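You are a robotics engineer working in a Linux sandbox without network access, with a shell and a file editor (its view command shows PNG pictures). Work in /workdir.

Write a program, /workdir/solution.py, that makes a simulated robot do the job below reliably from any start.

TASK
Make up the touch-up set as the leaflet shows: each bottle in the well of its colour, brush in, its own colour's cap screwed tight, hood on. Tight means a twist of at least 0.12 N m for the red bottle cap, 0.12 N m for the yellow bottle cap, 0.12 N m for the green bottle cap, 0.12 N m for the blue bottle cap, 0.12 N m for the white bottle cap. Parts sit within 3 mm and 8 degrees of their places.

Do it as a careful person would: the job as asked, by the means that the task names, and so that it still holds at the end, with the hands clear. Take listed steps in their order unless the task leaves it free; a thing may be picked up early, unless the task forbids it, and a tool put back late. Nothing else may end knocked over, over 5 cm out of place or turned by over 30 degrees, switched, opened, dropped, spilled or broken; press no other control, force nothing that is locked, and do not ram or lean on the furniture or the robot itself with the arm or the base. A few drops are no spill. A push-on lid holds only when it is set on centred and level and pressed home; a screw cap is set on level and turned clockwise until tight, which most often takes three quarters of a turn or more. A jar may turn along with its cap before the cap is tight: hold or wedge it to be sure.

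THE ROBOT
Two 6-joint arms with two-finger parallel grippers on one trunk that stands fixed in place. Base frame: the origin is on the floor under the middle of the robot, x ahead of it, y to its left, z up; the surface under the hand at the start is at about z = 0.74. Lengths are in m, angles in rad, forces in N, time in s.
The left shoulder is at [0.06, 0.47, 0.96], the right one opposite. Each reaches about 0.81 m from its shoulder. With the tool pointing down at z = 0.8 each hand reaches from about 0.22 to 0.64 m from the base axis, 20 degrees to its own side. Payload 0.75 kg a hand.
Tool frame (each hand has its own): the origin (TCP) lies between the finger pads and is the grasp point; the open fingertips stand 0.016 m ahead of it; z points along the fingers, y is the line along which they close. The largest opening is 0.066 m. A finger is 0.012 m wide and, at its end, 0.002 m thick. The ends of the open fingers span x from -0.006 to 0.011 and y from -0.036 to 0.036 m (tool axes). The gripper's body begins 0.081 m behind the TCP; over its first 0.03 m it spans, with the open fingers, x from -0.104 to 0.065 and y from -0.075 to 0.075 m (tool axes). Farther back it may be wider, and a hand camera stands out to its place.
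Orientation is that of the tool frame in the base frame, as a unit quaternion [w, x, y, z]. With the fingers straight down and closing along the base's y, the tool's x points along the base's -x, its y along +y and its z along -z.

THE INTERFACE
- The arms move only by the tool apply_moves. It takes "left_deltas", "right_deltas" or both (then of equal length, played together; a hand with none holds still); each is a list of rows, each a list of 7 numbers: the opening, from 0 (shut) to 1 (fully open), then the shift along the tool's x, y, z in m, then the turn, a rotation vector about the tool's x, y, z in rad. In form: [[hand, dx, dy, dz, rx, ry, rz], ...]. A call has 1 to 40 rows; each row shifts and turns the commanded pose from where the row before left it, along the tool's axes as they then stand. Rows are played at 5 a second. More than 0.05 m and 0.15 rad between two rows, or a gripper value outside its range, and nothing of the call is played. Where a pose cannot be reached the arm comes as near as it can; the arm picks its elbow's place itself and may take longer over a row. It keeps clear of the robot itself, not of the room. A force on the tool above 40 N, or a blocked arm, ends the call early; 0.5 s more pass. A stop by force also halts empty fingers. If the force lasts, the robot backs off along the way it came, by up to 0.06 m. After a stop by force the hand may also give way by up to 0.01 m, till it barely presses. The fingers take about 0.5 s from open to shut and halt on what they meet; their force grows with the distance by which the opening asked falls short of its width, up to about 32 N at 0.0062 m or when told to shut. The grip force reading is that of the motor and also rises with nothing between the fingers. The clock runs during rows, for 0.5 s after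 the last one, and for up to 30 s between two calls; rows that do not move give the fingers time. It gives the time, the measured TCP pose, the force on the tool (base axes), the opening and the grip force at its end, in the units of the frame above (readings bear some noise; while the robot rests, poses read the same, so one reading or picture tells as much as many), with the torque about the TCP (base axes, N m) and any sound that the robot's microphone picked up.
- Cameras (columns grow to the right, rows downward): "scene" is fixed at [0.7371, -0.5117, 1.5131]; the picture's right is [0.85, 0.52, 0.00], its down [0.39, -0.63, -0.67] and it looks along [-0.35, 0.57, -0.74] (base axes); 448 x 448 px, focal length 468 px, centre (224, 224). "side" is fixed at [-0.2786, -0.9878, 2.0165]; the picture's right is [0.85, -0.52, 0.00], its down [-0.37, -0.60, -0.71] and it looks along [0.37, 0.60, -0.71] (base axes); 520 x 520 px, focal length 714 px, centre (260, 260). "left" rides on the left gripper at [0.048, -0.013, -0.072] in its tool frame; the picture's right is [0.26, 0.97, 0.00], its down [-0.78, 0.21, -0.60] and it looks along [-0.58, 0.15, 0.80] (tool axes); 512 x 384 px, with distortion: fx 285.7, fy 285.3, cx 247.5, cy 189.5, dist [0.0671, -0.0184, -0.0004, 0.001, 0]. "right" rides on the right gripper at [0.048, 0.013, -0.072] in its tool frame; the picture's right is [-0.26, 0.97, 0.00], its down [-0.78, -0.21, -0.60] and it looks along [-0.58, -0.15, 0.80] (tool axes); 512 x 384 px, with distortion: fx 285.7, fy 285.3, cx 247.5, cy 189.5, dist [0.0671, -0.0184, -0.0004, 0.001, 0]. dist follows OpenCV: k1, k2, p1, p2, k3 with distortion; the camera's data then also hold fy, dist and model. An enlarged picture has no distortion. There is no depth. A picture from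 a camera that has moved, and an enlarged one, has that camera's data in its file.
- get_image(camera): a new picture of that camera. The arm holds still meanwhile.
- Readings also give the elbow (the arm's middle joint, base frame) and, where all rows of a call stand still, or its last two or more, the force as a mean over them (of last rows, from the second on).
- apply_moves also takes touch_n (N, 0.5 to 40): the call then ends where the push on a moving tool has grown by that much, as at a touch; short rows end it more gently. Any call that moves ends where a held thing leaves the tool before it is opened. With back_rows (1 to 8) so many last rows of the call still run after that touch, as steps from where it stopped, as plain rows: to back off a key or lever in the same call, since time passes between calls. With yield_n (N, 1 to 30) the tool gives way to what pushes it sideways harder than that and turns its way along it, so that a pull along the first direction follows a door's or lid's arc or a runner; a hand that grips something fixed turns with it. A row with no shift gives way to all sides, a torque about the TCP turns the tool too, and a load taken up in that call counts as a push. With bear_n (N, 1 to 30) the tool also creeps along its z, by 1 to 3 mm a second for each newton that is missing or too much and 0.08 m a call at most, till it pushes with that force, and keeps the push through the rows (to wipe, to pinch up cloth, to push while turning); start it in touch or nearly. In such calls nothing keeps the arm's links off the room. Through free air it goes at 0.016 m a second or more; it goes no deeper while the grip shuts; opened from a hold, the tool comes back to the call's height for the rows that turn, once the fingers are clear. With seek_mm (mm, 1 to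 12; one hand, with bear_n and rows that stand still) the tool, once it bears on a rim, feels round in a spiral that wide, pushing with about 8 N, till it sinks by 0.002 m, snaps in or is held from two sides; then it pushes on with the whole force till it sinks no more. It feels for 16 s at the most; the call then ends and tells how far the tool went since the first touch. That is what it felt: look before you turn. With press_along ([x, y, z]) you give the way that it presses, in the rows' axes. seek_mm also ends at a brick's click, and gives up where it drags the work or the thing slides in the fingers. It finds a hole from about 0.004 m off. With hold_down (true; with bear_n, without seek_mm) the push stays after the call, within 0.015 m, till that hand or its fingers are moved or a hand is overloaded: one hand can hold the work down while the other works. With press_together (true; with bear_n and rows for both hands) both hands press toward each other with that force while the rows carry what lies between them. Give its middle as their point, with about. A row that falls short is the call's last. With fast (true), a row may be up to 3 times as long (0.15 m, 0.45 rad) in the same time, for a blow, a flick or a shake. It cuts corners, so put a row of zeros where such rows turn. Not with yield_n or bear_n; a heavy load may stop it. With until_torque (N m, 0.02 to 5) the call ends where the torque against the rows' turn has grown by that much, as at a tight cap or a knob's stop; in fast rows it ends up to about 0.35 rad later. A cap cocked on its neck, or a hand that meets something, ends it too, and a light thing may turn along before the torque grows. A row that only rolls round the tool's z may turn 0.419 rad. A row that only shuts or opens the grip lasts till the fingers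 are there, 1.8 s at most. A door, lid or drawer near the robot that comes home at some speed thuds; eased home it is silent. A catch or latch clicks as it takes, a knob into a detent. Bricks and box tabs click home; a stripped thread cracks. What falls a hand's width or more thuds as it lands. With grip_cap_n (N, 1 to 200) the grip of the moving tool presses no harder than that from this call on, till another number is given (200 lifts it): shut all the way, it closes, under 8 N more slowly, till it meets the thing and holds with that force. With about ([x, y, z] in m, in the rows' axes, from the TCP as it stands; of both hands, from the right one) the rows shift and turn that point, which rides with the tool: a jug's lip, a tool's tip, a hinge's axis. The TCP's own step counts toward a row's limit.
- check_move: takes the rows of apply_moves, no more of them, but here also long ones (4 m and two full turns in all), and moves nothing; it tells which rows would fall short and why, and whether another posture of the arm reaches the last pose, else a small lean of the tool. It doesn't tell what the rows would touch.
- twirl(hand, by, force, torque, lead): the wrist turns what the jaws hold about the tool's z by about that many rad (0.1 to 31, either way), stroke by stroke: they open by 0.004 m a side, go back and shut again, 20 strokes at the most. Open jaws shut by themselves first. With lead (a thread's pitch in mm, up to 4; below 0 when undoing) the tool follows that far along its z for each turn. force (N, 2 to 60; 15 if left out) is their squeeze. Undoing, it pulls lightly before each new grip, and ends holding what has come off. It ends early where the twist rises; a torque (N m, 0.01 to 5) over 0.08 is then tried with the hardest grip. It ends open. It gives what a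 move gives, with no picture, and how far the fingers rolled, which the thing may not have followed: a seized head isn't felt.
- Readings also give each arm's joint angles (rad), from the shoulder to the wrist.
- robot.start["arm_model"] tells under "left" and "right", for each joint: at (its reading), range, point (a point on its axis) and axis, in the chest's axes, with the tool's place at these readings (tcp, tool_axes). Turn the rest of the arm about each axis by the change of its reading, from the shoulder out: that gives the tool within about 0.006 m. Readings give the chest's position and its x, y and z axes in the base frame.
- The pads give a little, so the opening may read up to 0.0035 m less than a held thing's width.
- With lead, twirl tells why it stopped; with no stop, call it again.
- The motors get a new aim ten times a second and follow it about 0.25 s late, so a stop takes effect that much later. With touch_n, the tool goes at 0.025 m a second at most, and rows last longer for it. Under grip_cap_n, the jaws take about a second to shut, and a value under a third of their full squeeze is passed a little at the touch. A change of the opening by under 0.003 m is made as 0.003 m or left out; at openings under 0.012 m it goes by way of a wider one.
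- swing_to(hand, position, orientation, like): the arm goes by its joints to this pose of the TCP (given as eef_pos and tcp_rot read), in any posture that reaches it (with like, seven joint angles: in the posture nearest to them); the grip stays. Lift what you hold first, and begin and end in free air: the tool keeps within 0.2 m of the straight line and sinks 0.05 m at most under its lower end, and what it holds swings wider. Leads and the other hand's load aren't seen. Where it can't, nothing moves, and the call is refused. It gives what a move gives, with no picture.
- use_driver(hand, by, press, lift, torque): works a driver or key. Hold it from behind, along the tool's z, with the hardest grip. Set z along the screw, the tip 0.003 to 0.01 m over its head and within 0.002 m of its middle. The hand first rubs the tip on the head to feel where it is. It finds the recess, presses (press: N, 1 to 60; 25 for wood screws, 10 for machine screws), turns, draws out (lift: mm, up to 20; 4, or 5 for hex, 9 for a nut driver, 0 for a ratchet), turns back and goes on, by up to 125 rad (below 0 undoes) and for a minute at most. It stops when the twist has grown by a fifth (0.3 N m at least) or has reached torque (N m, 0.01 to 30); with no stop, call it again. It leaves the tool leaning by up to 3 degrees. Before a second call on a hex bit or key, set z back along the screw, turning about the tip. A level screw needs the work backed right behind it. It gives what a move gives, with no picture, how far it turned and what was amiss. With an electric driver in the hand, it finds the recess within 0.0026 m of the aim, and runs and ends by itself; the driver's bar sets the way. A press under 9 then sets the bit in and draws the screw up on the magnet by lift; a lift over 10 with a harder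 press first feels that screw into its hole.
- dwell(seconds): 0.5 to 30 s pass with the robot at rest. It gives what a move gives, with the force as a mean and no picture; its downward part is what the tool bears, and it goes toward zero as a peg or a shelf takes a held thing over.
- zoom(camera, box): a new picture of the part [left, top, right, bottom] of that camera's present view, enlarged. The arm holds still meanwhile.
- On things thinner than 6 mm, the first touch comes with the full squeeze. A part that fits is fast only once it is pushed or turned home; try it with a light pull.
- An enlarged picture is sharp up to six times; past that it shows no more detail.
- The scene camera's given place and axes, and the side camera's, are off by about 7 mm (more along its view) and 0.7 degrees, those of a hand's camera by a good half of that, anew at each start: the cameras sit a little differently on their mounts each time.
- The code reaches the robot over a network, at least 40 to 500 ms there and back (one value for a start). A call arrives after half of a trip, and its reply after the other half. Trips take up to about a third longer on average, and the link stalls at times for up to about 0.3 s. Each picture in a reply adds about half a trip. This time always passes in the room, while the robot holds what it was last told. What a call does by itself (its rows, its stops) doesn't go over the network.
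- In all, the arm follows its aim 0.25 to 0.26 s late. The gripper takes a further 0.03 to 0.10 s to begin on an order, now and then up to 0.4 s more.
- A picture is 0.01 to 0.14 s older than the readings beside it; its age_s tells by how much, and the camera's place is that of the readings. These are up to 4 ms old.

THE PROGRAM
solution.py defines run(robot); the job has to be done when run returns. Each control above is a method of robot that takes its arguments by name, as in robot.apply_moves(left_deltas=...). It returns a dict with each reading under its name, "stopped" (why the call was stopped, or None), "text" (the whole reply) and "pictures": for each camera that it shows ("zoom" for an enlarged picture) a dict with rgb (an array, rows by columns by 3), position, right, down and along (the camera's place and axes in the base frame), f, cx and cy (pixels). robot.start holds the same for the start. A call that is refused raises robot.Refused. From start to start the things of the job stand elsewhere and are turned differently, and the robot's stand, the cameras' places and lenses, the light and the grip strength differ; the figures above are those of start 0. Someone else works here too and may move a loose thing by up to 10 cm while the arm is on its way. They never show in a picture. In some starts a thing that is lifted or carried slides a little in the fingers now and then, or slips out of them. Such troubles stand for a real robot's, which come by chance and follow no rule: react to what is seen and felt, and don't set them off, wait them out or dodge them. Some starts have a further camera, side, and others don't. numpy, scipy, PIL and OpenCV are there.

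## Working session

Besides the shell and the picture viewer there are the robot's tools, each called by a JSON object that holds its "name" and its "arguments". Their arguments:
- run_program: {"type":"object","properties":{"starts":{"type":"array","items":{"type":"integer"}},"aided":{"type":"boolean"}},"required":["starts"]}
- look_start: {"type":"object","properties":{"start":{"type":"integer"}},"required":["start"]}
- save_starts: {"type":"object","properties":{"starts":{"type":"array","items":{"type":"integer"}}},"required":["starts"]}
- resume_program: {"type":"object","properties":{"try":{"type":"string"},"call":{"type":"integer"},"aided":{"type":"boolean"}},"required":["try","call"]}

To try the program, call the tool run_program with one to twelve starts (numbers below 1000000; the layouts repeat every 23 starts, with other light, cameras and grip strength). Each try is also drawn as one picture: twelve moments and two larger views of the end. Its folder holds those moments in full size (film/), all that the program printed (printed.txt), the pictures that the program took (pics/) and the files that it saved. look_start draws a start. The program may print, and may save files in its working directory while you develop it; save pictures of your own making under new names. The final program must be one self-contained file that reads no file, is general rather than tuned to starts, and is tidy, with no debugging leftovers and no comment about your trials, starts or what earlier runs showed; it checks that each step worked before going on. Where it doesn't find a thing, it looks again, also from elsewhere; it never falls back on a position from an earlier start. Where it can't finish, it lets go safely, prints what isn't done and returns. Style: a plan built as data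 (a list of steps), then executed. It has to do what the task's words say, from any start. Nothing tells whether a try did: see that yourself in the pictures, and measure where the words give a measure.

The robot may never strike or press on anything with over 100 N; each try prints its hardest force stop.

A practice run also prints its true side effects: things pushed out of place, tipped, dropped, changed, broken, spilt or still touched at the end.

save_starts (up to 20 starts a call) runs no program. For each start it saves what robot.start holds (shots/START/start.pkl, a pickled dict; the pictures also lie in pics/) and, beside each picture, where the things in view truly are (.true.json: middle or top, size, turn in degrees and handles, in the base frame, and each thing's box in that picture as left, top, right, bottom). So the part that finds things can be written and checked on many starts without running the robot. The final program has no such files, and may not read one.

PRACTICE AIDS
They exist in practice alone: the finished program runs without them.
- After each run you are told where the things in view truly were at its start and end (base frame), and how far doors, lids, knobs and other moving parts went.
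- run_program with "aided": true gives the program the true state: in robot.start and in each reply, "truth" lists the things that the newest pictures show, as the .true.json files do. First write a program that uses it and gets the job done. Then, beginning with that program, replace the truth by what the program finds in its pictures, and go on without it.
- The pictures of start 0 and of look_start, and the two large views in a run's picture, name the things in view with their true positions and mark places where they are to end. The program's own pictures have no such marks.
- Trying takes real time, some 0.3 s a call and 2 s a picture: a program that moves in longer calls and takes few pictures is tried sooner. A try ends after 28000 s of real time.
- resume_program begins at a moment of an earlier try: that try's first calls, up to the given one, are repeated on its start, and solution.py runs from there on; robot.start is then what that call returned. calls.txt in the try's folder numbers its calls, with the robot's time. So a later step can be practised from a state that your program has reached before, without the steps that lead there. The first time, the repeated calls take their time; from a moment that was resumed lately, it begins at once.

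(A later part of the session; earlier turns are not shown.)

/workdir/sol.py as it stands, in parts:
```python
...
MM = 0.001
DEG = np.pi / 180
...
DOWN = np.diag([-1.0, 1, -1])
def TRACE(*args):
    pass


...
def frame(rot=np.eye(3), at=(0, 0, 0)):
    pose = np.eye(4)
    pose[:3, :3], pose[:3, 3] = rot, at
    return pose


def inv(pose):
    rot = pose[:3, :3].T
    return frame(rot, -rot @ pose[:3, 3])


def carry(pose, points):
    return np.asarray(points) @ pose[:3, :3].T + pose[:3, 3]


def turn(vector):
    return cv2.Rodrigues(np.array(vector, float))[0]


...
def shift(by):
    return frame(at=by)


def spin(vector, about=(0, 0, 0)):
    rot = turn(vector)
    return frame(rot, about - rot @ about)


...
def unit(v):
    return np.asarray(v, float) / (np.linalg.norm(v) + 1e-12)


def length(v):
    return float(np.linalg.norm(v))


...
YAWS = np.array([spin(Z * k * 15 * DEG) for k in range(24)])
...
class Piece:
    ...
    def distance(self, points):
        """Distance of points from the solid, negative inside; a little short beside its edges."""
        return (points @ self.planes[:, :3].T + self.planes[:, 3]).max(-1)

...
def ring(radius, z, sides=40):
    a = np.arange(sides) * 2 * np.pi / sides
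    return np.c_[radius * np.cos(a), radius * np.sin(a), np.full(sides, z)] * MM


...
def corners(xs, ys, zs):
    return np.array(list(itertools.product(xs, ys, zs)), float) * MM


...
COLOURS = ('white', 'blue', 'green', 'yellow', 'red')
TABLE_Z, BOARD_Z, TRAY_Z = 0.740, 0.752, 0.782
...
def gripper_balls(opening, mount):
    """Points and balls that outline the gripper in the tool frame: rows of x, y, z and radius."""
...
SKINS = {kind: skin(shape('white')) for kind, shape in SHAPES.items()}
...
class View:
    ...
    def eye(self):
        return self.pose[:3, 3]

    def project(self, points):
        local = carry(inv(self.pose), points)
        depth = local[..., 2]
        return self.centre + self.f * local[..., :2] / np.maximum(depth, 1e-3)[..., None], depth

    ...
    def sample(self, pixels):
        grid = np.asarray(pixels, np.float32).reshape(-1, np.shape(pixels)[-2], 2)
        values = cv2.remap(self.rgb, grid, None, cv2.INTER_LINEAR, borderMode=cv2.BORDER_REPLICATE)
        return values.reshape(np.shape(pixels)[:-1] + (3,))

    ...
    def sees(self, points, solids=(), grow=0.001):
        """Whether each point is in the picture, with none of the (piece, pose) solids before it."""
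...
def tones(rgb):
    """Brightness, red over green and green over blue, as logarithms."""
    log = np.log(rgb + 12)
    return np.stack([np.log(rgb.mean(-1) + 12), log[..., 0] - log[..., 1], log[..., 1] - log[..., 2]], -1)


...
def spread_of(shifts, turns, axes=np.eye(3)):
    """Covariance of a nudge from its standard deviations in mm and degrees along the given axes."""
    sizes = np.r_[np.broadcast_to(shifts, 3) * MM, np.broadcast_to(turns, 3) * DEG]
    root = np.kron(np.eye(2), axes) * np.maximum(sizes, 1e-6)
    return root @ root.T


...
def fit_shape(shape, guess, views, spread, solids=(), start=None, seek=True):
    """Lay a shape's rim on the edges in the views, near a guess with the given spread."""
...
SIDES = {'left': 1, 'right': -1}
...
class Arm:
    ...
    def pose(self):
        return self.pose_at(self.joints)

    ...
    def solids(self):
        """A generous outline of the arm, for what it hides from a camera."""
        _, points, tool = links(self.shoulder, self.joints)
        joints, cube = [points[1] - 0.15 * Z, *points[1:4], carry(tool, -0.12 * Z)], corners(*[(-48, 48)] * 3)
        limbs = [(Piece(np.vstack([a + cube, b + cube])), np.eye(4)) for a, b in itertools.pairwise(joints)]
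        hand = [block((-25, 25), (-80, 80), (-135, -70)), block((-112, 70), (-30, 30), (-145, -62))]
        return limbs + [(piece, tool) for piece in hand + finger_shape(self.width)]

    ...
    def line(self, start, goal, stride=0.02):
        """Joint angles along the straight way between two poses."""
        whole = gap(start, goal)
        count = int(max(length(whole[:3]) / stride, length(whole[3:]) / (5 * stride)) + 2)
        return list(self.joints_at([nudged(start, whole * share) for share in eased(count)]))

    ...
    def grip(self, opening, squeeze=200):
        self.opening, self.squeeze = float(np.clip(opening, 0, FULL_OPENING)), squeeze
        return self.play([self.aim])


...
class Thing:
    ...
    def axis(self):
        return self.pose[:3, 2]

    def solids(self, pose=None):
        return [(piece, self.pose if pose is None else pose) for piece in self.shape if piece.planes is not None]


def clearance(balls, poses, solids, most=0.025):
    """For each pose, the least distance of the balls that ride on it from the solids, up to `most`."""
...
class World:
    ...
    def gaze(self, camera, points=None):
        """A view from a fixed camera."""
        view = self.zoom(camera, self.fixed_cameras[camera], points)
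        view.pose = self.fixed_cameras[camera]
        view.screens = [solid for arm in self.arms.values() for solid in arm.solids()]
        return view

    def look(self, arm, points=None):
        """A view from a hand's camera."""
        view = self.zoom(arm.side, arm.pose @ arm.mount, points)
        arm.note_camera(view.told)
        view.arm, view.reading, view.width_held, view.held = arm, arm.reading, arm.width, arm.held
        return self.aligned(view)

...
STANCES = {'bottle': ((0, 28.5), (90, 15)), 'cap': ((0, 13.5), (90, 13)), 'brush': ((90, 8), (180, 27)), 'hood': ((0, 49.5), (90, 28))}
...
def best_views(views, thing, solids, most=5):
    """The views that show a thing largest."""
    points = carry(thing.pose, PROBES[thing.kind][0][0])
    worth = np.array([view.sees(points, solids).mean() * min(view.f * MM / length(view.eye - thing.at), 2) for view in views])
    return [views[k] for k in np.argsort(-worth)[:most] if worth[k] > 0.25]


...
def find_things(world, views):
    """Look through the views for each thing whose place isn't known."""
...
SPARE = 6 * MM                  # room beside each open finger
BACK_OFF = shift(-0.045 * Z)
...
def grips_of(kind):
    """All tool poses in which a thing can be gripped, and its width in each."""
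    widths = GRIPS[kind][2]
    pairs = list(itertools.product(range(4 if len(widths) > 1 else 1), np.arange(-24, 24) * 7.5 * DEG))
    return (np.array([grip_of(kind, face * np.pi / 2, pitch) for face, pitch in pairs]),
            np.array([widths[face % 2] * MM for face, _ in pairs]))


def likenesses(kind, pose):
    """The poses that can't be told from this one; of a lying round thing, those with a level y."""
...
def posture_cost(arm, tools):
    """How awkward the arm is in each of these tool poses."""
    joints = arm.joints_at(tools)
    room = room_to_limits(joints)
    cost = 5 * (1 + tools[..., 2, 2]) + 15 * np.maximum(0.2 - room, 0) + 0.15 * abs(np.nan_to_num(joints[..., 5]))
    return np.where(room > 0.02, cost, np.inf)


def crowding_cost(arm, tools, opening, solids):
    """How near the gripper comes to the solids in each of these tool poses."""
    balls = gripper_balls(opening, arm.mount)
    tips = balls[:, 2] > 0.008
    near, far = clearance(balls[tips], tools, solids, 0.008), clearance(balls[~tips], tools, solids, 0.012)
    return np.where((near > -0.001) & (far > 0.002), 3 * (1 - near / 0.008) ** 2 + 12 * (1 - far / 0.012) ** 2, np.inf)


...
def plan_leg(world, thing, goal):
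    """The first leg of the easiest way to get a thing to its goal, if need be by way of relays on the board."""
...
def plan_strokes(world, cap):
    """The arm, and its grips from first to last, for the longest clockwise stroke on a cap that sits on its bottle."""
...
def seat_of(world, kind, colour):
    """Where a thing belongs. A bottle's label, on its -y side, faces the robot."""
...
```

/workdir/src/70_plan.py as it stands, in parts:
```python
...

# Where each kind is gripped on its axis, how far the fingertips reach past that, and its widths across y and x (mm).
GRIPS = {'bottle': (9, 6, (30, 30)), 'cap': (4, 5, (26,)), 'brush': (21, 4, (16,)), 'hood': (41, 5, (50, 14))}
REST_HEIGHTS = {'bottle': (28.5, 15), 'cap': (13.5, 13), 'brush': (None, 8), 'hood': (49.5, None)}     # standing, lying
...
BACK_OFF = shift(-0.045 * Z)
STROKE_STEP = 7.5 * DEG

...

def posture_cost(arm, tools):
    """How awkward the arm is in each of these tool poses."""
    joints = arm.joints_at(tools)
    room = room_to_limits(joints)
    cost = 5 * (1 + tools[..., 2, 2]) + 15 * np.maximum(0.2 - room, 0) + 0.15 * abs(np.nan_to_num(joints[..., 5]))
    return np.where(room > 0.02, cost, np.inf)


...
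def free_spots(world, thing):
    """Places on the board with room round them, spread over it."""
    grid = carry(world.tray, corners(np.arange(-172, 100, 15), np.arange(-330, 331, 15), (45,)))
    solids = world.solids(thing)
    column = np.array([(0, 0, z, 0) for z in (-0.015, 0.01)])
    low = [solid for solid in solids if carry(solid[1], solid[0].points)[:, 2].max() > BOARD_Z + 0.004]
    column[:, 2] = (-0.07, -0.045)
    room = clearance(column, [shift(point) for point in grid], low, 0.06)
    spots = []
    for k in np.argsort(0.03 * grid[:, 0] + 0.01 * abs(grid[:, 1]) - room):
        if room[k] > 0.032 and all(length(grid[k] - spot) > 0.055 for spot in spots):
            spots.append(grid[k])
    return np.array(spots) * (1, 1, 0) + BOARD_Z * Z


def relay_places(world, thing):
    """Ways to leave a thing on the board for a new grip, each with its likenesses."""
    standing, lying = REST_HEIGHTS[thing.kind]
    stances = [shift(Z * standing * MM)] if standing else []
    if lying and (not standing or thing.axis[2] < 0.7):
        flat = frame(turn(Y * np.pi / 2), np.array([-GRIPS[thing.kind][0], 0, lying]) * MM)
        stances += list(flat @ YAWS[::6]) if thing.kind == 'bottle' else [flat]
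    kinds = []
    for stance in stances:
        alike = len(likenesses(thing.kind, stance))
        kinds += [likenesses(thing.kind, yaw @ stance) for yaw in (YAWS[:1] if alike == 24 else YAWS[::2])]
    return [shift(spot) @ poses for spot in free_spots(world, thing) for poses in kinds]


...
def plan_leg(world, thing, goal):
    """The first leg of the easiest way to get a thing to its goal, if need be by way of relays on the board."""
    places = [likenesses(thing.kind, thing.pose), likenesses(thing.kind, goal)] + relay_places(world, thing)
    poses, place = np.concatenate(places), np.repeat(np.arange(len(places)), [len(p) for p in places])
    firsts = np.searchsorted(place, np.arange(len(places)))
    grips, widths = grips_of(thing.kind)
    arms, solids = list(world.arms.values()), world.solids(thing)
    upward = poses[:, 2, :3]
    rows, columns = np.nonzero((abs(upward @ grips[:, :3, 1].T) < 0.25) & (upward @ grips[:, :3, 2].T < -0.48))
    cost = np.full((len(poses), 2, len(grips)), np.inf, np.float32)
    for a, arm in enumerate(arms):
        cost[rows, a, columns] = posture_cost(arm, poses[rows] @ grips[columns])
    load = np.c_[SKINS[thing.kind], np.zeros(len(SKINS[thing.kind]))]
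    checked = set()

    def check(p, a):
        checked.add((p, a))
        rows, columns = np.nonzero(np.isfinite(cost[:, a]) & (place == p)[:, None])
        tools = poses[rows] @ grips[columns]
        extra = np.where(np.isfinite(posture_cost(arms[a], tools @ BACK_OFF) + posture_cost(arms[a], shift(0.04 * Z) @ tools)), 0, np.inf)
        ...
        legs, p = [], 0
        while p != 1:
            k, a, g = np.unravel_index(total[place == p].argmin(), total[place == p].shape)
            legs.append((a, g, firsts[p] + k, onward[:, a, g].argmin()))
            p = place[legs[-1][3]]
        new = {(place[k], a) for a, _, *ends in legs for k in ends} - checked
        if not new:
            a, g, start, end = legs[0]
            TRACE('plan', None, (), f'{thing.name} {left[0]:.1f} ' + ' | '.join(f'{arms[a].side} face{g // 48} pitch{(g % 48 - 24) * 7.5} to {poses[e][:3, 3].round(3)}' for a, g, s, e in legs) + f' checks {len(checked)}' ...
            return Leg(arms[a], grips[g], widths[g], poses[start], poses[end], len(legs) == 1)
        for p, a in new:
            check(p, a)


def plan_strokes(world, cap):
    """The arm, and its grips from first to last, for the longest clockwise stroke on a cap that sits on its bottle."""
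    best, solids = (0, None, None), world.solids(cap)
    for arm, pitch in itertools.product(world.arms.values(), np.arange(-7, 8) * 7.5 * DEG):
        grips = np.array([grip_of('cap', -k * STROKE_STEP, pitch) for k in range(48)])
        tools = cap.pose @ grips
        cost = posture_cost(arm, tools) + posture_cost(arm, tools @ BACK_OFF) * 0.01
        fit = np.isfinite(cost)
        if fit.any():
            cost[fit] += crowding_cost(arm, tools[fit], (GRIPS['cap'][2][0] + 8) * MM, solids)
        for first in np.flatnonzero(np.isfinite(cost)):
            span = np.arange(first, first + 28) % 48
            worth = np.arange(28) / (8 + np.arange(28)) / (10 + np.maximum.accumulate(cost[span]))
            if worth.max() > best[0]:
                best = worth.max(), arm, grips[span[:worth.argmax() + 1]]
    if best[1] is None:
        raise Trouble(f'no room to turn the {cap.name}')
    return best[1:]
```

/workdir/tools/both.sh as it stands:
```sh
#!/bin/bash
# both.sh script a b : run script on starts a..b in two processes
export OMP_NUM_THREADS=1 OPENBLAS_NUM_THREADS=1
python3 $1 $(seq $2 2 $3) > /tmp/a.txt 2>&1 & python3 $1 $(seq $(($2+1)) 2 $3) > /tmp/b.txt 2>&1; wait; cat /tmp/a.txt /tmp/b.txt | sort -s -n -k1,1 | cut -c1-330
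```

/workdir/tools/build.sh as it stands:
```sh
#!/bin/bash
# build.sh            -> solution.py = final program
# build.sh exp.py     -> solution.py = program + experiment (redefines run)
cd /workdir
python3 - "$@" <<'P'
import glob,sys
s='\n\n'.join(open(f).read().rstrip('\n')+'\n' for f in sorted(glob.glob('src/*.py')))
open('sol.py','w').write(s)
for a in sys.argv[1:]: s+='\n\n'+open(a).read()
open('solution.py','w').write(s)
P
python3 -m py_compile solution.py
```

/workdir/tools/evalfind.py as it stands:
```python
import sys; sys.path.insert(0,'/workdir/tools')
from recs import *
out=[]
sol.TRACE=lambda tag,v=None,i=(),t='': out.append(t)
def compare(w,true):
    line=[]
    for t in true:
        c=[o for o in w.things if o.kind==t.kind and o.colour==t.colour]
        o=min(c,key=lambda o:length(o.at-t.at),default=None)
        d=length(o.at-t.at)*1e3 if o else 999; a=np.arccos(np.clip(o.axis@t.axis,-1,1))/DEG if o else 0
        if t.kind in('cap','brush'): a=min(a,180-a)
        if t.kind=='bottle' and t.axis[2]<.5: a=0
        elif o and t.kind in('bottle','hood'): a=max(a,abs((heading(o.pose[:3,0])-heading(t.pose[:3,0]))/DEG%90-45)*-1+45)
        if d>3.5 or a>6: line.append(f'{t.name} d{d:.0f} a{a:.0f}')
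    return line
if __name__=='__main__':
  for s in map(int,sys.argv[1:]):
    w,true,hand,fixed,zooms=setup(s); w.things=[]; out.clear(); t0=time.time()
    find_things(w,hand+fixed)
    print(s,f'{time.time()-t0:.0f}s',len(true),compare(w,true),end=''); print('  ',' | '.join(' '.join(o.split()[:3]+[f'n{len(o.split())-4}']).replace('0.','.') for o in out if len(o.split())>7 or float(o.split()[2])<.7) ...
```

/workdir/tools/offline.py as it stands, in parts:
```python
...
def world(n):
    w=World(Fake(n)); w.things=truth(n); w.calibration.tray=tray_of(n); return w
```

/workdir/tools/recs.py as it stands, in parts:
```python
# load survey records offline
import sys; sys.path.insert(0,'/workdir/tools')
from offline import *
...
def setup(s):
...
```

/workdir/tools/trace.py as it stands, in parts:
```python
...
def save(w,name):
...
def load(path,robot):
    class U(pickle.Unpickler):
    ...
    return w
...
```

```bash
cd /workdir && cat > /tmp/m1.py <<'P'
import sys; sys.path.insert(0,'/workdir/tools')
from recs import *
def print_of(view,pose,solids):
    zs=np.arange(-6,13.1,.5); pts=carry(pose,corners(np.arange(-7,7.1,2),(-15,),zs)).reshape(8,len(zs),3)
    facing=-pose[:3,1]@unit(view.eye-pose[:3,3])
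    if facing<.2 or view.sees(pts[::3,::6].reshape(-1,3),solids).mean()<.95: return None
    px=view.project(pts)[0]; a=(px[:,-1]-px[:,0]).mean(0)/19; b=unit((px[-1]-px[0]).mean(0)); res=abs(a[0]*b[1]-a[1]*b[0])
    t=tones(view.sample(px).mean(0)); L=t[:,0]
    f=lambda z,d: np.interp(z+d,zs,L)
    c=max(min(min(f(3.3,d),f(10,d))-f(7,d),min(f(3.3,d),f(-3.6,d))-f(-.5,d)) for d in np.arange(-1.5,1.6,.5))
    return res,c,facing,np.hypot(*t[8:30,1:].mean(0)),view.sample(px).mean()
rows=[]
for s in map(int,sys.argv[1:]):
    w,true,hand,fixed,zooms=setup(s); w.things=true; views=hand+fixed
    for t in true:
        if t.kind!='bottle' or t.axis[2]<.5: continue
        so=w.solids(t,opaque=True); t.pose=fit_shape(t.shape,t.pose,best_views(views,t,so),spread_of((2,2,1),(1,1,4)),so).pose
        for j,v in enumerate(views+[z for c,z in zooms if c==t.colour]):
            for k in range(4):
                r=print_of(v,t.pose@YAWS[6*k],so)
                if r: rows.append((s,COLOURS.index(t.colour),k,0 if j<len(hand) else 1 if j<len(views) else 2 if v.name not in SIDES else 3,*r))
np.save(f'/tmp/marks{sys.argv[1]}.npy',rows)
P
tools/both.sh /tmp/m1.py 100 122; python3 - <<'P'
import numpy as np
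np.set_printoptions(precision=3,suppress=True,linewidth=200)
R=np.vstack([np.load(f'/tmp/marks{s}.npy') for s in (100,101)])
for name,src in (('hand',(0,)),('fixed tile',(1,)),('fixed zoom',(2,)),('hand zoom',(3,))):
  for lo,hi in ((.2,.35),(.35,.5),(.5,.65),(.65,.8),(.8,1.2),(1.2,9)):
    m=np.isin(R[:,3],src)&(R[:,4]>=lo)&(R[:,4]<hi); p=R[m&(R[:,2]==0),5]; n=R[m&(R[:,2]!=0),5]
    if len(p) and len(n): print(name,lo,hi,'label',len(p),np.percentile(p,(0,5,25,50)),'other',len(n),np.percentile(n,(50,95,99,100)))
for c in range(5):
    m=(R[:,1]==c); print(c,'chroma label',np.percentile(R[m&(R[:,2]==0),7],(50,95,100)),'other',np.percentile(R[m&(R[:,2]!=0),7],(0,5,25,50)))
P
```

```text
hand 0.2 0.35 label 31 [-0.154 -0.119 -0.077 -0.054] other 86 [-0.022 -0.007 -0.005 -0.005]
hand 0.35 0.5 label 49 [-0.17  -0.117 -0.06  -0.028] other 189 [-0.024 -0.004 -0.002 -0.001]
hand 0.5 0.65 label 89 [-0.257 -0.051 -0.007  0.032] other 233 [-0.025 -0.005  0.002  0.007]
hand 0.65 0.8 label 17 [0.019 0.044 0.067 0.099] other 53 [-0.024 -0.002  0.003  0.004]
hand 0.8 1.2 label 11 [0.082 0.105 0.146 0.162] other 33 [-0.023 -0.004 -0.003 -0.003]
fixed tile 0.2 0.35 label 61 [-0.231 -0.135 -0.077 -0.046] other 112 [-0.021 -0.005 -0.002 -0.002]
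fixed tile 0.35 0.5 label 46 [-0.067 -0.053 -0.031  0.   ] other 137 [-0.017 -0.002  0.002  0.004]
fixed tile 0.5 0.65 label 33 [-0.026 -0.009  0.062  0.088] other 106 [-0.022 -0.005 -0.003 -0.002]
fixed tile 0.65 0.8 label 12 [0.023 0.076 0.133 0.161] other 35 [-0.025 -0.006 -0.     0.002]
fixed tile 0.8 1.2 label 7 [0.072 0.097 0.168 0.189] other 5 [-0.022 -0.014 -0.012 -0.012]
fixed zoom 0.5 0.65 label 5 [-0.061 -0.061 -0.06   0.109] other 7 [-0.02  -0.006 -0.005 -0.005]
fixed zoom 0.65 0.8 label 9 [0.071 0.073 0.09  0.125] other 28 [-0.024 -0.004 -0.003 -0.003]
fixed zoom 0.8 1.2 label 30 [-0.084  0.05   0.134  0.163] other 62 [-0.017 -0.001  0.012  0.028]
fixed zoom 1.2 9 label 32 [-0.029 -0.001  0.179  0.224] other 97 [-0.019 -0.002  0.001  0.001]
hand zoom 0.65 0.8 label 1 [-0.028 -0.028 -0.028 -0.028] other 2 [-0.039 -0.026 -0.025 -0.024]
hand zoom 0.8 1.2 label 1 [0.022 0.022 0.022 0.022] other 9 [-0.019 -0.01  -0.01  -0.01 ]
hand zoom 1.2 9 label 19 [0.114 0.119 0.188 0.217] other 49 [-0.03  -0.01  -0.002  0.002]
0 chroma label [0.075 0.169 0.283] other [0.003 0.023 0.06  0.094]
1 chroma label [0.081 0.125 0.147] other [0.117 0.24  0.41  0.539]
2 chroma label [0.112 0.189 0.211] other [0.061 0.337 0.482 0.575]
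3 chroma label [0.096 0.229 0.306] other [0.162 0.623 0.857 1.143]
4 chroma label [0.091 0.187 0.209] other [0.217 0.548 0.777 0.89 ]
```

```bash
cd /workdir && cat > src/63_marks.py <<'P'
# ---------------------------------------------------------------- which way round a bottle or a cap is

def label_shows(view, pose, solids):
    """How plainly a view shows two lines of print on a bottle's -y side (over 1 for sure); not a number where it can't."""
    heights = np.arange(-6, 13.1, 0.5)
    points = carry(pose, corners(np.arange(-7, 8, 2), (-15,), heights)).reshape(8, -1, 3)
    if pose[:3, 1] @ unit(view.eye - pose[:3, 3]) > -0.2 or view.sees(points[::3, ::6].reshape(-1, 3), solids).mean() < 0.95:
        return np.nan
    pixels = view.project(points)[0]
    light = tones(view.sample(pixels).mean(0))[:, 0]
    paper, upper, between, lower, foot = (np.interp(z + np.arange(-3, 4) / 2, heights, light) for z in (10, 7, 3.3, -0.5, -3.6))
    shows = np.minimum(np.minimum(paper, between) - upper, np.minimum(between, foot) - lower).max() / 0.04
    sharpness = abs(np.linalg.det([(pixels[:, -1] - pixels[:, 0]).mean(0), unit((pixels[-1] - pixels[0]).mean(0))])) / np.ptp(heights)
    return shows if shows > 1 or sharpness > 0.8 else np.nan


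def mouth_shows(view, pose, solids):
    """How plainly a view shows a hollow in a cap's -z end (over 1 for sure); not a number where it can't."""
    way = carry(inv(pose), view.eye)
    inner, rim = carry(pose, ring(4, -13.5, 12)), carry(pose, ring(11.7, -13.5, 12))
    if unit(way)[2] > -0.35 or view.f * MM / length(way) < 0.7 or view.sees(np.vstack([inner, rim]), solids).mean() < 0.8:
        return np.nan
    inner, rim = (tones(view.sample(view.project(points)[0]))[:, 0] for points in (inner, rim))
    return (np.percentile(rim, 60) - np.percentile(inner, 60)) / 0.2


# For each kind with a mark: the test, the way that the mark faces, and the turns that leave its outline as it was.
MARKS = {'bottle': (label_shows, -Y, YAWS[::6]), 'cap': (mouth_shows, -Z, [np.eye(4), spin(X * np.pi)])}


def orient(world, thing, views):
    """Turn a thing's pose the right way round, looking at the sides that the views don't show until its mark is seen."""
    test, facing, turns = MARKS[thing.kind]
    solids, shows = world.solids(thing, opaque=True), np.full(len(turns), np.nan)

    def more_views():
        yield from ((view, thing.pose) for view in views)
        for camera in world.fixed_cameras:
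            yield refitted(world.gaze(camera, carry(thing.pose, SKINS[thing.kind] * 1.6)))
        for k in np.argsort(np.nan_to_num(shows, nan=-9)):
            way = -(thing.pose @ turns[k])[:3, :3] @ facing
            arm = approach(world, thing.at, 0.2, way, 0.65 * length(way[:2])) if way[2] < 0.7 else None
            if arm:
                yield refitted(world.look(arm, carry(thing.pose, SKINS[thing.kind] * 1.6)))

    def refitted(view):
        return view, fit_shape(thing.shape, thing.pose, [view], spread_of(1.2, 1), solids).pose

    for count, (view, pose) in enumerate(more_views(), 1):
        shows = np.fmax(shows, [test(view, pose @ by, solids) for by in turns])
        thing.oriented = (shows > 1).any() or thing.kind == 'cap' and (shows < 0.5).any()
        if thing.oriented and count >= len(views):
            break
    TRACE('orient', None, (), f'{thing.name} {shows.round(1)} after {count - len(views)}')
    thing.pose = thing.pose @ turns[np.nan_to_num(shows, nan=0.7).argmax()]
P
cat > /tmp/m2.py <<'P'
import sys; sys.path.insert(0,'/workdir/tools')
from recs import *
ims=[]; NS=lambda a:' '.join('-' if np.isnan(x) else f'{x:.1f}' for x in a)
for s in map(int,sys.argv[1:]):
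    w,true,hand,fixed,zooms=setup(s); w.things=[]; views=hand+fixed
    find_things(w,views); pickle.dump([(t.kind,t.colour,t.pose) for t in w.things],open(f'/tmp/found{s}.pkl','wb')); line=[]
    for t in w.things:
        if t.kind not in MARKS: continue
        test,facing,turns=MARKS[t.kind]; so=w.solids(t,opaque=True)
        V=views+[z for c,z in zooms if c==t.colour and t.kind=='bottle' and z.name not in SIDES]
        S=np.array([[test(v,t.pose@by,so) for by in turns] for v in V]); sh=np.fmax.reduce(S)
        if t.kind=='bottle':
            if not (sh>1).any(): line.append(f'B({NS(sh)})')
            else:
                tt=[o for o in true if o.name==t.name][0]
                if (sh>1).sum()>1 or tt.axis[2]>.5 and (t.pose@turns[np.nanargmax(sh)])[:3,1]@tt.pose[:3,1]<.9: line.append(f'WRONG{t.colour}({NS(sh)})')
        elif abs(t.axis[2])<.5: line.append(f'lying {t.colour}({NS(sh)} min {NS(np.fmin.reduce(S))})')
        elif not np.nanmax(sh)<.3: line.append(f'{t.colour} cap({NS(sh)})')
    print(s,' '.join(line))
P
tools/build.sh; tools/both.sh /tmp/m2.py 100 122
```

```text
100 B(-0.3 -0.2 - -) B(- -0.5 -0.5 -) B(-0.2 -2.3 - -0.5) blue cap(- 0.4) green cap(- 1.1) red cap(- 0.8)
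101 B(-0.4 - - -0.4) B(-0.5 - - -0.4) B(- - -0.1 -0.2) green cap(- 0.8) red cap(- 0.9)
102 B(-1.4 - - -0.2) B(- -0.0 -1.1 -) blue cap(- 0.9) green cap(- 1.3) red cap(- 1.4)
103 B(-1.2 -1.1 - -0.3) B(- - 0.0 -0.2) green cap(- 1.0) red cap(- 0.9)
104 B(-0.8 -0.4 - -) blue cap(- 0.8) green cap(- 0.7) red cap(- 0.9) lying white(- - min - -)
105 B(-0.4 - - -0.3) blue cap(- 0.6) green cap(- 0.8) lying yellow(3.7 - min 3.2 -) red cap(- 0.5)
106 B(- -1.0 -0.2 -0.1) B(- -0.2 -0.6 -0.3) blue cap(- 0.4) green cap(- 1.0) lying yellow(- 5.1 min - 2.8) red cap(- 0.6) B(- -1.2 - -)
107 B(-0.3 - - -0.3) blue cap(- 1.0) green cap(- 1.1)
108 B(-0.6 - - -0.1) blue cap(- 0.7) green cap(- 1.3) red cap(- 0.6)
109 B(0.1 -0.6 -0.2 -) B(0.0 - 0.2 0.1) red cap(- 0.9)
110 B(- - - -) B(- -1.0 - -0.1) B(- - - -) B(- - - -) blue cap(- 0.4) red cap(- 0.9) B(- - - -)
111 B(- - - -) B(- - - -) green cap(- 0.8) red cap(- 1.1)
112 B(- -0.1 - -) B(- - - -0.2) blue cap(- 1.2) red cap(- 1.1)
113 B(- -0.2 -0.4 -) blue cap(- 1.2) green cap(- 1.0) red cap(- 0.6) lying white(- 3.4 min - 3.2)
114 B(- -0.6 - -) B(- -3.8 - -) blue cap(- 1.3) green cap(- 0.4) red cap(- 0.7)
115 B(- - -0.5 -) blue cap(- 0.6) lying green(4.2 - min 4.2 -) red cap(- 1.0)
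116 B(-0.8 - - -0.2) B(- 0.0 -0.5 -) blue cap(- 1.3) green cap(- 0.7) red cap(- 0.6)
117 B(-0.2 -0.2 - -0.1) blue cap(- 0.6) green cap(- 0.9) lying red(5.9 - min 5.3 -)
118 B(- - -0.2 -) B(- -0.0 - -) blue cap(- 0.6) green cap(- 0.8) red cap(- 0.5)
119 blue cap(- 1.2) green cap(- 0.8) red cap(- 1.3) B(-0.6 -0.9 - -0.9)
120 B(- -0.6 - -) B(-0.4 - - -0.5) lying blue(5.5 - min 5.5 -) green cap(- 1.3) lying red(- 5.0 min - 5.0)
121 B(-0.1 -0.7 -0.6 -) blue cap(- 1.4) green cap(- 0.6) red cap(- 1.1)
122 B(-0.6 -0.2 -0.5 -) B(- -0.2 -1.0 -) B(- -0.5 -0.7 -) blue cap(- 0.6) green cap(- 1.2) red cap(- 0.7)
```

```bash
cd /workdir
cat /tmp/p1.py; python3 - <<'P'
s=open('/workdir/src/63_marks.py').read()
a=s.index("def mouth_shows"); b=s.index("# For each kind with a mark")
s=s[:a]+'''def mouth_shows(view, pose, solids, end=-13.5, radius=11.7):
    """How plainly a view shows a hollow in a cap's end, or in another with this z and radius (over 1 for sure);
    not a number where it can't."""
    way = carry(inv(pose), view.eye)
    inner, rim = carry(pose, ring(0.34 * radius, end, 12)), carry(pose, ring(radius, end, 12))
    if unit(way)[2] * np.sign(end) < 0.35 or view.f * MM / length(way) < 0.7 or view.sees(np.vstack([inner, rim]), solids).mean() < 0.8:
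        return np.nan
    inner, rim = (tones(view.sample(view.project(points)[0]))[:, 0] for points in (inner, rim))
    return (np.percentile(rim, 60) - np.percentile(inner, 60)) / 0.42


'''+s[b:]
s=s.replace("(shows < 0.5).any()","(shows < 0.7).any()").replace("nan=0.7).argmax()","nan=0.8).argmax()")
s=s.replace("arm = approach(world, thing.at, 0.2, way, 0.65 * length(way[:2])) if way[2] < 0.7 else None","arm = world.approach(thing.at, 0.2, unit(way * (1, 1, 0)), 0.65 * length(way[:2]), 0.6) if way[2] < 0.7 else None")
open('/workdir/src/63_marks.py','w').write(s)
P
```

```text
import sys; sys.path.insert(0,'/workdir/tools')
from offline import *
sol.TRACE=lambda tag,v,i,t: print('   ',t)
for n in map(int,sys.argv[1:]):
    w=world(n); print('layout',n,w.tray[:3,3],len(w.things))
    for kind,z in (('bottle',8.5),('brush',22),('cap',38)):
        for k in (2,1,3,0,4):
            c=COLOURS[k]; goal=w.tray@frame(turn(-Z*np.pi/2),np.array([0,(k-2)*50,z])*MM)
            t=[t for t in w.things if t.kind==kind and t.home is None and (kind=='brush' or t.colour==c)]
            if not t: print('missing',kind,c); continue
            t=t[0]; t0=time.time()
            try: leg=plan_leg(w,t,goal)
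            except Trouble as e: print('   !!',e,t.at)
            print('      %.1fs'%(time.time()-t0),end='')
            t.pose=goal; t.home=c
```

```bash
cd /workdir && cat > /tmp/p2.py <<'P'
import sys; sys.path.insert(0,'/workdir/tools')
from recs import *
out=[]; sol.TRACE=lambda tag,v=None,i=(),t='': out.append(t)
def found(s):
    w,true,hand,fixed,zooms=setup(s); w.unexplored=[]; w.things=[Thing(*a) for a in pickle.load(open(f'/tmp/found{s}.pkl','rb'))]
    for t in w.things:
        if t.kind=='bottle':
            tt=[o for o in true if o.name==t.name][0]
            if t.axis[2]>.5: t.pose=max(t.pose@YAWS[::6],key=lambda p:p[:3,1]@tt.pose[:3,1])
        if t.kind=='cap' and t.axis[2]<-.5: t.pose=t.pose@spin(X*np.pi)
    return w
if __name__=='__main__':
  for s in map(int,sys.argv[1:]):
    w=found(s); line=[]; t0=time.time()
    for kind in ('bottle','brush','cap','hood'):
        for k in (2,1,3,0,4)[:1 if kind=='hood' else 5]:
            c=COLOURS[k]; goal=seat_of(w,kind,c)
            t=[t for t in w.things if t.kind==kind and t.home is None and (kind in('brush','hood') or t.colour==c)][0]; out.clear()
            try: leg=plan_leg(w,t,goal); o=out[-1].split(); cost=float(o[len(t.name.split())]); n=out[-1].count('|')+1; line.append(f'{n}' if cost<18*n else f'{n}({cost:.0f})')
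            except Trouble as e: line.append(f'!!{t.name}{(carry(inv(w.tray),t.at)/MM).round()}')
            t.pose=goal; t.home=c
            if kind=='cap':
                try: a,g=plan_strokes(w,t); line[-1]+=f'/{len(g)}'
                except Trouble: line[-1]+='/!!'
        line.append('|')
    print(s,f'L{s%23} {time.time()-t0:.0f}s',' '.join(line))
P
tools/build.sh; tools/both.sh /tmp/p2.py 100 122
```

```text
100 L8 2s 1 1(18) 1 2 1 | !!brush[-144.   66.  -21.] 1 2 1(21) 2 | 1/17 1/16 1/24 1/18 2/28 | 1 |
101 L9 3s 1 1 1 2 1 | !!brush[  57. -201.  -21.] 1 1(18) 1 2 | 1/17 1/16 1/25 1/18 2/28 | 1 |
102 L10 2s 1 1 1 2 1 | 2 1 1 1(20) !!brush[ -26. -272.  -22.] | 1/17 1/15 1/22 1/18 2/28 | 1 |
103 L11 4s 1 2 1(19) 2 1 | 2 1 2 1 2(41) | 1/17 1/16 1/25 1/21 2/28 | 1 |
104 L12 1s 1 1 1 2 1 | 1 !!brush[ -61. -123.  -22.] 1 1(18) 1 | 1/17 1/16 1/17 1/19 1/28 | 1 |
105 L13 3s 1 1 1 1(18) 1 | 1(20) 1(18) 1 2 !!brush[-132.  -28.  -22.] | 1/17 1/16 1/28 1/22 2/28 | 1 |
106 L14 3s 1 1 1 2 1 | 1(21) 1(22) 1(19) 2 1(22) | 1/17 1/16 1(20)/25 1/20 2/28 | 1 |
107 L15 2s 1 2 1 1(22) 1 | !!brush[ -10. -173.  -22.] 1 !!brush[102. 158. -21.] 1(18) 1(21) | 1/20 1(20)/17 2/28 1/10 2/28 | 2 |
108 L16 1s 1 2 1 2 1 | !!brush[  83. -156.  -22.] 1(19) 1(21) 1(20) 1(21) | 1/17 1/16 1/23 1/18 2/28 | 1 |
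109 L17 4s 1 1 1 1(20) 1 | 1(20) 2 1 !!brush[-132.  125.  -22.] 2 | 1/17 1/16 1/24 1/18 1/28 | 1 |
110 L18 6s 1 1 1 2 1 | 2 1 2 1 1(28) | 1/17 1/16 1/25 1/18 1/28 | 1 |
111 L19 2s 1 2 2 2 2 | !!brush[-54. -57. -22.] 1 1 1(19) !!brush[-131.  -43.  -22.] | 1/15 1/15 1/22 1/18 2/28 | 1 |
112 L20 2s 1 1(18) 1 2 1 | 1(19) 1 2 1 2 | 1/17 1/15 1/22 1/18 1/28 | 1 |
113 L21 3s 1 1 1 1 1 | 1(19) 1 !!brush[ -55. -120.  -20.] 1(23) 2 | 1/17 1/16 1/22 1/18 2/28 | 1 |
114 L22 2s 1 1(27) 1 2(37) 1 | 2 2(47) 2 !!brush[-141.   45.  -22.] 2 | 1/13 1/10 2/13 1/10 1/14 | 1(18) |
115 L0 5s 1 1 1 2 1 | !!brush[-133.  -90.  -22.] 2 1(20) 2 !!brush[-118.  -54.  -23.] | 1/17 1/16 1/19 1/20 2/28 | 1 |
116 L1 4s 1 1 1 1 1 | 1 2 1 2 2 | 1/21 1/17 2/28 1/16 2/28 | 1 |
117 L2 2s 1 2 1 2 1 | 1(21) 2 1(20) 1(20) 1 | 1/12 1/14 1(20)/15 1/14 2/21 | !!hood[ 84. -11.  20.] |
118 L3 5s 1 1 1 1 1 | 2 2 2 1(25) 2 | 1/28 1/24 2/28 1/14 1/28 | 1 |
119 L4 3s 1 1 1 1 1 | 1 1 1(21) 2 !!brush[-53. 108. -19.] | 1/17 1/16 1/24 1/19 2/28 | 1 |
120 L5 5s 1 1 1 1 1 | 2(38) 2 2(38) 2 !!brush[-77. -36. -24.] | 1/21 1/13 1/28 1/10 2/28 | 1 |
121 L6 1s 2 2 2 2 1 | !!brush[-85. 123. -22.] 1(22) 2 2(43) 2 | 1/9 1/10 1/13 1/13 2/13 | !!hood[85.  0. 20.] |
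122 L7 5s 1 1 1 2 1 | 1 1 2 !!brush[-50.  29. -22.] 2 | 1/17 1/16 1/25 1/19 2/28 | 1 |
```

```bash
cd /workdir && cat > /tmp/p3.py <<'P'
import sys; sys.path.insert(0,'/tmp')
from p2 import *
for a in sys.argv[1:]:
    s,x,y=map(int,a.split(',')); w=found(s)
    for t in w.things:
        if t.kind=='bottle': t.pose=seat_of(w,'bottle',t.colour); t.home=t.colour
    t=min(w.things,key=lambda t:length(carry(inv(w.tray),t.at)[:2]/MM-(x,y))); print(a,t.name,'axis',t.axis,'core',(carry(inv(w.tray)@t.pose,Z*.021)/MM).round(1))
    grips,widths=grips_of(t.kind); P=likenesses(t.kind,t.pose); so=w.solids(t)
    for arm in w.arms.values():
      for p in P:
        tools=p@grips; ok=(tools[:,2,2]<-.48); pc=posture_cost(arm,tools); pb=posture_cost(arm,tools@BACK_OFF); cc=crowding_cost(arm,tools,widths[0]+2*SPARE,so); c2=crowding_cost(arm,shift(.02*Z)@tools,widths[0],so)
        print('  ',arm.side,' '.join(f'{(g-24)*7.5:.0f}:'+('P' if not np.isfinite(pc[g]+pb[g]) else 'C' if not np.isfinite(cc[g]) else 'U' if not np.isfinite(c2[g]) else f'{pc[g]+cc[g]:.0f}') for g in np.flatnonzero(ok)))
P
python3 /tmp/p3.py 101,57,-201 100,-144,66 121,-85,123 122,-50,29
```

```text
101,57,-201 brush axis [ 0.166 -0.986 -0.007] core [  60.2 -221.3  -21.4]
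   left 30:P 38:P 45:P 52:P 60:P 68:P 75:P 82:P 90:P 98:P 105:P 112:P 120:P 128:P 135:P 142:P 150:P
   left -150:P -142:P -135:P -128:P -120:P -112:P -105:P -98:P -90:P -82:P -75:P -68:P -60:P -52:P -45:P -38:P -30:P
   right 30:C 38:C 45:C 52:C 60:C 68:C 75:C 82:C 90:C 98:C 105:C 112:P 120:P 128:P 135:P 142:P 150:P
   right -150:P -142:P -135:P -128:P -120:P -112:P -105:C -98:C -90:C -82:C -75:C -68:C -60:C -52:C -45:C -38:C -30:C
100,-144,66 brush axis [ 0.42  -0.907  0.031] core [-135.2   46.7  -20.3]
   left 30:P 38:P 45:P 52:P 60:P 68:P 75:P 82:P 90:C 98:C 105:C 112:P 120:P 128:P 135:P 142:P
   left -142:P -135:C -128:P -120:P -112:P -105:C -98:C -90:C -82:C -75:C -68:C -60:P -52:P -45:P -38:P -30:P
   right 30:C 38:C 45:C 52:C 60:C 68:C 75:P 82:P 90:P 98:P 105:P 112:P 120:P 128:P 135:P 142:P
   right -142:P -135:P -128:P -120:P -112:P -105:P -98:P -90:P -82:P -75:P -68:C -60:C -52:C -45:C -38:C -30:C
121,-85,123 brush axis [ 0.952 -0.304  0.036] core [-64.7 116.7 -21.2]
   left 30:P 38:P 45:P 52:P 60:P 68:P 75:P 82:P 90:C 98:C 105:C 112:C 120:P 128:P 135:P 142:C
   left -142:C -135:P -128:P -120:C -112:C -105:C -98:C -90:C -82:P -75:P -68:P -60:P -52:P -45:P -38:P -30:P
   right 30:P 38:P 45:P 52:P 60:P 68:P 75:P 82:P 90:P 98:P 105:P 112:P 120:P 128:P 135:P 142:P
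   right -142:P -135:P -128:P -120:P -112:P -105:P -98:P -90:P -82:P -75:P -68:P -60:P -52:P -45:P -38:P -30:P
122,-50,29 brush axis [ 0.118 -0.993 -0.002] core [-48.1   8.  -22.3]
   left 30:P 38:P 45:P 52:P 60:P 68:P 75:P 82:P 90:C 98:C 105:C 112:C 120:C 128:C 135:C 142:C 150:C
   left -150:C -142:C -135:C -128:C -120:C -112:C -105:C -98:C -90:C -82:P -75:P -68:P -60:P -52:P -45:P -38:P -30:P
   right 30:C 38:C 45:C 52:C 60:C 68:C 75:P 82:P 90:P 98:P 105:P 112:P 120:P 128:P 135:P 142:P 150:P
   right -150:P -142:P -135:P -128:P -120:P -112:P -105:P -98:P -90:P -82:P -75:P -68:C -60:C -52:C -45:C -38:C -30:C
```

```bash
cd /workdir && cat >> /tmp/p3.py <<'P'
    arm=w.arms['right']; tool=P[0]@grips[36]; B=gripper_balls(widths[0]+2*SPARE,arm.mount)
    for piece,pose in so:
        d=piece.distance(carry(inv(pose)@tool,B[:,:3]))-B[:,3]
        if d.min()<.003: print('     near',(carry(inv(w.tray)@pose,piece.middle)/MM).round(),round(d.min()/MM,1),(B[d.argmin()]/MM).round())
P
python3 /tmp/p3.py 101,57,-201 100,-144,66 121,-85,123 122,-50,29 104,-61,-123 108,83,-156| grep -v "^   [lr]"
```

```text
101,57,-201 brush axis [ 0.166 -0.986 -0.007] core [  60.2 -221.3  -21.4]
     near [  42. -241.  -13.] -4.3 [12. 23.  0.  0.]
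100,-144,66 brush axis [ 0.42  -0.907  0.031] core [-135.2   46.7  -20.3]
     near [-100.    0.   10.] -1.3 [ 15. -30. -15.   0.]
121,-85,123 brush axis [ 0.952 -0.304  0.036] core [-64.7 116.7 -21.2]
     near [-100.   -0.   10.] 0.4 [-16.  34. -24.   0.]
     near [-100.  105.   -8.] -0.7 [-13.  17. -15.   0.]
122,-50,29 brush axis [ 0.118 -0.993 -0.002] core [-48.1   8.  -22.3]
     near [ -0.   0. -10.] -2.8 [ 13. -26.  -7.   0.]
     near [  0.   0. -25.] 1.9 [  9. -18.  11.   0.]
     near [-100.    0.   10.] 1.3 [-16.  34. -24.   0.]
     near [-0. -0.  5.] -4.3 [ 19. -38. -34.   0.]
     near [ 0. -0. 33.] 1.2 [ 24. -40. -44.   0.]
     near [-0. 50.  5.] 0.3 [-20. -38. -34.   0.]
104,-61,-123 brush axis [-0.62   0.785  0.01 ] core [ -73.9 -107.1  -22. ]
     near [-100. -105.   -8.] -1.3 [ 15. -17. -15.   0.]
108,83,-156 brush axis [-0.978  0.208  0.01 ] core [  62.6 -151.6  -22.2]
     near [85.  0. 11.] -15.1 [ -8.  40. -44.   0.]
```

```bash
cd /workdir && python3 - <<'P'
s=open('src/70_plan.py').read()
a=s.index("# Where each kind is gripped"); b=s.index("def posture_cost")
s=s[:a]+'''# The places at which each kind may be gripped: the height on its axis and how far the fingertips reach past that (mm),
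# the hand's turn about the axis (degrees), the width there (mm), and what it costs against the surest grip.
HOLDS = {'bottle': [(9, 6, yaw, 30, 0) for yaw in (0, 90, 180, 270)],
         'cap': [(4, 5, 0, 26, 0)],
         'brush': [(21, 4, 0, 16, 0)] + [(height, 5, 0, 4, 8) for height in (2, -5, -12)],
         'hood': [(41, 5, yaw + skew, 50 + (skew != 0), abs(skew) / 2) for yaw in (0, 180) for skew in (0, 11, -11, 19, -19)]
         + [(41, 5, yaw, 14, 4) for yaw in (90, 270)]}
PAD = np.array([3, 0, 11]) * MM     # where things sit between the fingers
SPARE = 4 * MM                      # the least room beside each open finger
BACK_OFF = shift(-0.045 * Z)
STROKE_STEP = 7.5 * DEG


def grip_of(hold, pitch, twist=0):
    """A tool pose in a thing's frame."""
    height, depth, yaw = hold[:3]
    return frame(turn(Z * (yaw * DEG + twist)) @ turn(Y * pitch) @ DOWN, Z * height * MM) @ shift(np.array([-3, 0, depth - 16]) * MM)


def grips_of(thing, mount):
    """All tool poses in which the gripper clears the rest of a thing, each with the width gripped and its cost."""
    found = []
    for hold in HOLDS[thing.kind]:
        grips = np.array([grip_of(hold, k * 7.5 * DEG) for k in range(-24, 24)])
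        rest = [solid for solid in thing.solids(np.eye(4)) if solid[0].distance(Z * hold[0] * MM) > 0 and thing.kind != 'bottle']
        room = clearance(gripper_balls(hold[3] * MM, mount), grips, rest)
        found += [(grip, hold[3] * MM, hold[4]) for grip in grips[room > -0.0005]]
    return map(np.array, zip(*found))


def likenesses(kind, pose, rolls=(0,)):
    """The poses that can't be told from this one; of a lying round thing, those with y level or rolled by so many degrees."""
    if kind == 'bottle':
        return pose[None]
    if kind == 'hood':
        return pose @ YAWS[::12]
    if abs(pose[2, 2]) > 0.95:
        return pose @ YAWS
    return np.concatenate([pose @ spin(Z * (np.arctan2(pose[2, 1], pose[2, 0]) + roll * DEG)) @ YAWS[::12] for roll in rolls])


'''+s[b:]
s=s.replace("""    grid = carry(world.tray, corners(np.arange(-172, 100, 15), np.arange(-330, 331, 15), (45,)))
    solids = world.solids(thing)
    column = np.array([(0, 0, z, 0) for z in (-0.015, 0.01)])
    low = [solid for solid in solids if carry(solid[1], solid[0].points)[:, 2].max() > BOARD_Z + 0.004]
    column[:, 2] = (-0.07, -0.045)
    room = clearance(column, [shift(point) for point in grid], low, 0.06)
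""","""    grid = carry(world.tray, corners(np.arange(-172, 100, 15), np.arange(-330, 331, 15), (-30,)))
    standing = [solid for solid in world.solids(thing) if carry(solid[1], solid[0].points)[:, 2].max() > BOARD_Z + 0.004]
    room = clearance(np.array([(0, 0, 0.005, 0), (0, 0, 0.03, 0)]), [shift(point) for point in grid], standing, 0.06)
""").replace("    return np.array(spots) * (1, 1, 0) + BOARD_Z * Z\n","    return spots\n")
s=s.replace("""    standing, lying = REST_HEIGHTS[thing.kind]
    stances = [shift(Z * standing * MM)] if standing else []
    if lying and (not standing or thing.axis[2] < 0.7):
        flat = frame(turn(Y * np.pi / 2), np.array([-GRIPS[thing.kind][0], 0, lying]) * MM)
""","""    heights = dict(STANCES[thing.kind])
    stances = [shift(Z * heights[0] * MM)] if 0 in heights else []
    if not stances or thing.axis[2] < 0.7:
        flat = frame(turn(Y * np.pi / 2), np.array([-HOLDS[thing.kind][0][0], 0, heights[90]]) * MM)
""")
s=s.replace("places = [likenesses(thing.kind, thing.pose), ","places = [likenesses(thing.kind, thing.pose, (0, 13, -13)), ")
s=s.replace("""    grips, widths = grips_of(thing.kind)
    arms, solids = list(world.arms.values()), world.solids(thing)
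""","""    arms, solids = list(world.arms.values()), world.solids(thing)
    grips, widths, risks = grips_of(thing, arms[0].mount)
""")
s=s.replace("cost[rows, a, columns] = posture_cost(arm, poses[rows] @ grips[columns])","cost[rows, a, columns] = posture_cost(arm, poses[rows] @ grips[columns]) + risks[columns] / 2")
s=s.replace("face{g // 48} pitch{(g % 48 - 24) * 7.5} to","w{widths[g] / MM:.0f} tilt{np.arccos(-(poses[s] @ grips[g])[2, 2]) / DEG:.0f}>{np.arccos(-(poses[e] @ grips[g])[2, 2]) / DEG:.0f} to")
s=s.replace("grip_of('cap', -k * STROKE_STEP, pitch)","grip_of(HOLDS['cap'][0], pitch, -k * STROKE_STEP)").replace("(GRIPS['cap'][2][0] + 8) * MM","CAP_WIDTH + 2 * SPARE")
s=s.replace("STROKE_STEP = 7.5 * DEG","CAP_WIDTH, STROKE_STEP = 26 * MM, 7.5 * DEG")
open('src/70_plan.py','w').write(s)
P
tools/build.sh; tools/both.sh /tmp/p2.py 100 122
```

```text
100 L8 6s 1 1(18) 1 2 1 | 2(40) 1(18) 2 1(22) 1(28) | 1/17 1/16 1/24 1/18 2/28 | 1 |
101 L9 7s 1 1 1 2 1 | 2(40) 1(20) 1(20) 1(19) 2 | 1/17 1/16 1/25 1/18 2/28 | 1 |
102 L10 4s 1 1 1 2 1 | 2 1(19) 1 1(20) 2(39) | 1/17 1/15 1/22 1/18 2/28 | 1 |
103 L11 8s 1 2 1 2 1 | 2 1(19) 2 1(20) 2(41) | 1/17 1/16 1/25 1/21 2/28 | 1 |
104 L12 3s 1 1 1 2 1 | 1 2(42) 1(18) 1(20) 1(19) | 1/17 1/16 1/17 1/19 1/28 | 1 |
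105 L13 6s 1 1 1 1(18) 1 | 1(22) 1(20) 1(18) 1(24) 2(39) | 1/17 1/16 1/28 1/22 2/28 | 1 |
106 L14 3s 1 1 1 2 1 | 1(24) 1(24) 1(20) 2 1(22) | 1/17 1/16 1/25 1/20 2/28 | 1 |
107 L15 4s 1 2 1 1(22) 1 | 2 1(19) 2 1(19) 1(23) | 1/20 1(20)/17 2/28 1/10 2/28 | 2 |
108 L16 4s 1 1(19) 1 2 1 | 2(48) 1(21) 1(23) 1(21) 1(22) | 1/17 1/16 1/23 1/18 2/28 | 1 |
109 L17 8s 1 1 1 1(21) 1 | 1(21) 2 1 2(39) 2 | 1/17 1/16 1/24 1/18 1/28 | 1 |
110 L18 9s 1 1 1 2 1 | 2 1(18) 2 1(19) 1(29) | 1/17 1/16 1/25 1/18 1/28 | 1 |
111 L19 6s 1 2 2 2 1(19) | 2(47) 1 1(18) 1(20) 2(39) | 1/15 1/15 1/22 1/18 2/28 | 1 |
112 L20 4s 1 1(18) 1 2 1 | 1(20) 1(18) 2 1 2 | 1/17 1/15 1/22 1/18 1/28 | 1 |
113 L21 7s 1 1 1 1 1 | 1(20) 1(18) 2(42) 1(24) 2 | 1/17 1/16 1/22 1/18 2/28 | 1 |
114 L22 6s 1 1(24) 1 2 1 | 2 2(39) 2 2(42) 2 | 1/13 1/10 2/13 1/10 1/14 | 1(18) |
115 L0 6s 1 1 1 2 1 | 1(27) 2 1(20) 2 !!brush[-118.  -54.  -23.] | 1/17 1/16 1/19 1/20 2/28 | 1 |
116 L1 8s 1 1 1 1 1 | 1(18) 2 1(18) 2 2 | 1/21 1/17 2/28 1/16 2/28 | 1 |
117 L2 3s 1 2 1 2 1 | 1(22) 2 1(20) 1(21) 1 | 1/12 1/14 1(20)/15 1/14 2/21 | 1(21) |
118 L3 6s 1 1 1 1 1 | 2 1(22) 1(26) 1(27) 2 | 1/28 1/24 2/28 1/14 1/28 | 1 |
119 L4 7s 1 1 1 1 1 | 1(19) 1(18) 1(22) 2 2(43) | 1/17 1/16 1/24 1/19 2/28 | 1 |
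120 L5 10s 1 1 1 1 1 | 2 2 2(40) 2 !!brush[-77. -36. -24.] | 1/21 1/13 1/28 1/10 2/28 | 1 |
121 L6 4s 2 2 2 2 1 | 2(38) 1(23) 2 2(43) 2 | 1/9 1/10 1/13 1/13 2/13 | !!hood[85.  0. 20.] |
122 L7 8s 1 1 1 2 1 | 1(18) 1(19) 2 2(44) 2 | 1/17 1/16 1/25 1/19 2/28 | 1 |
```

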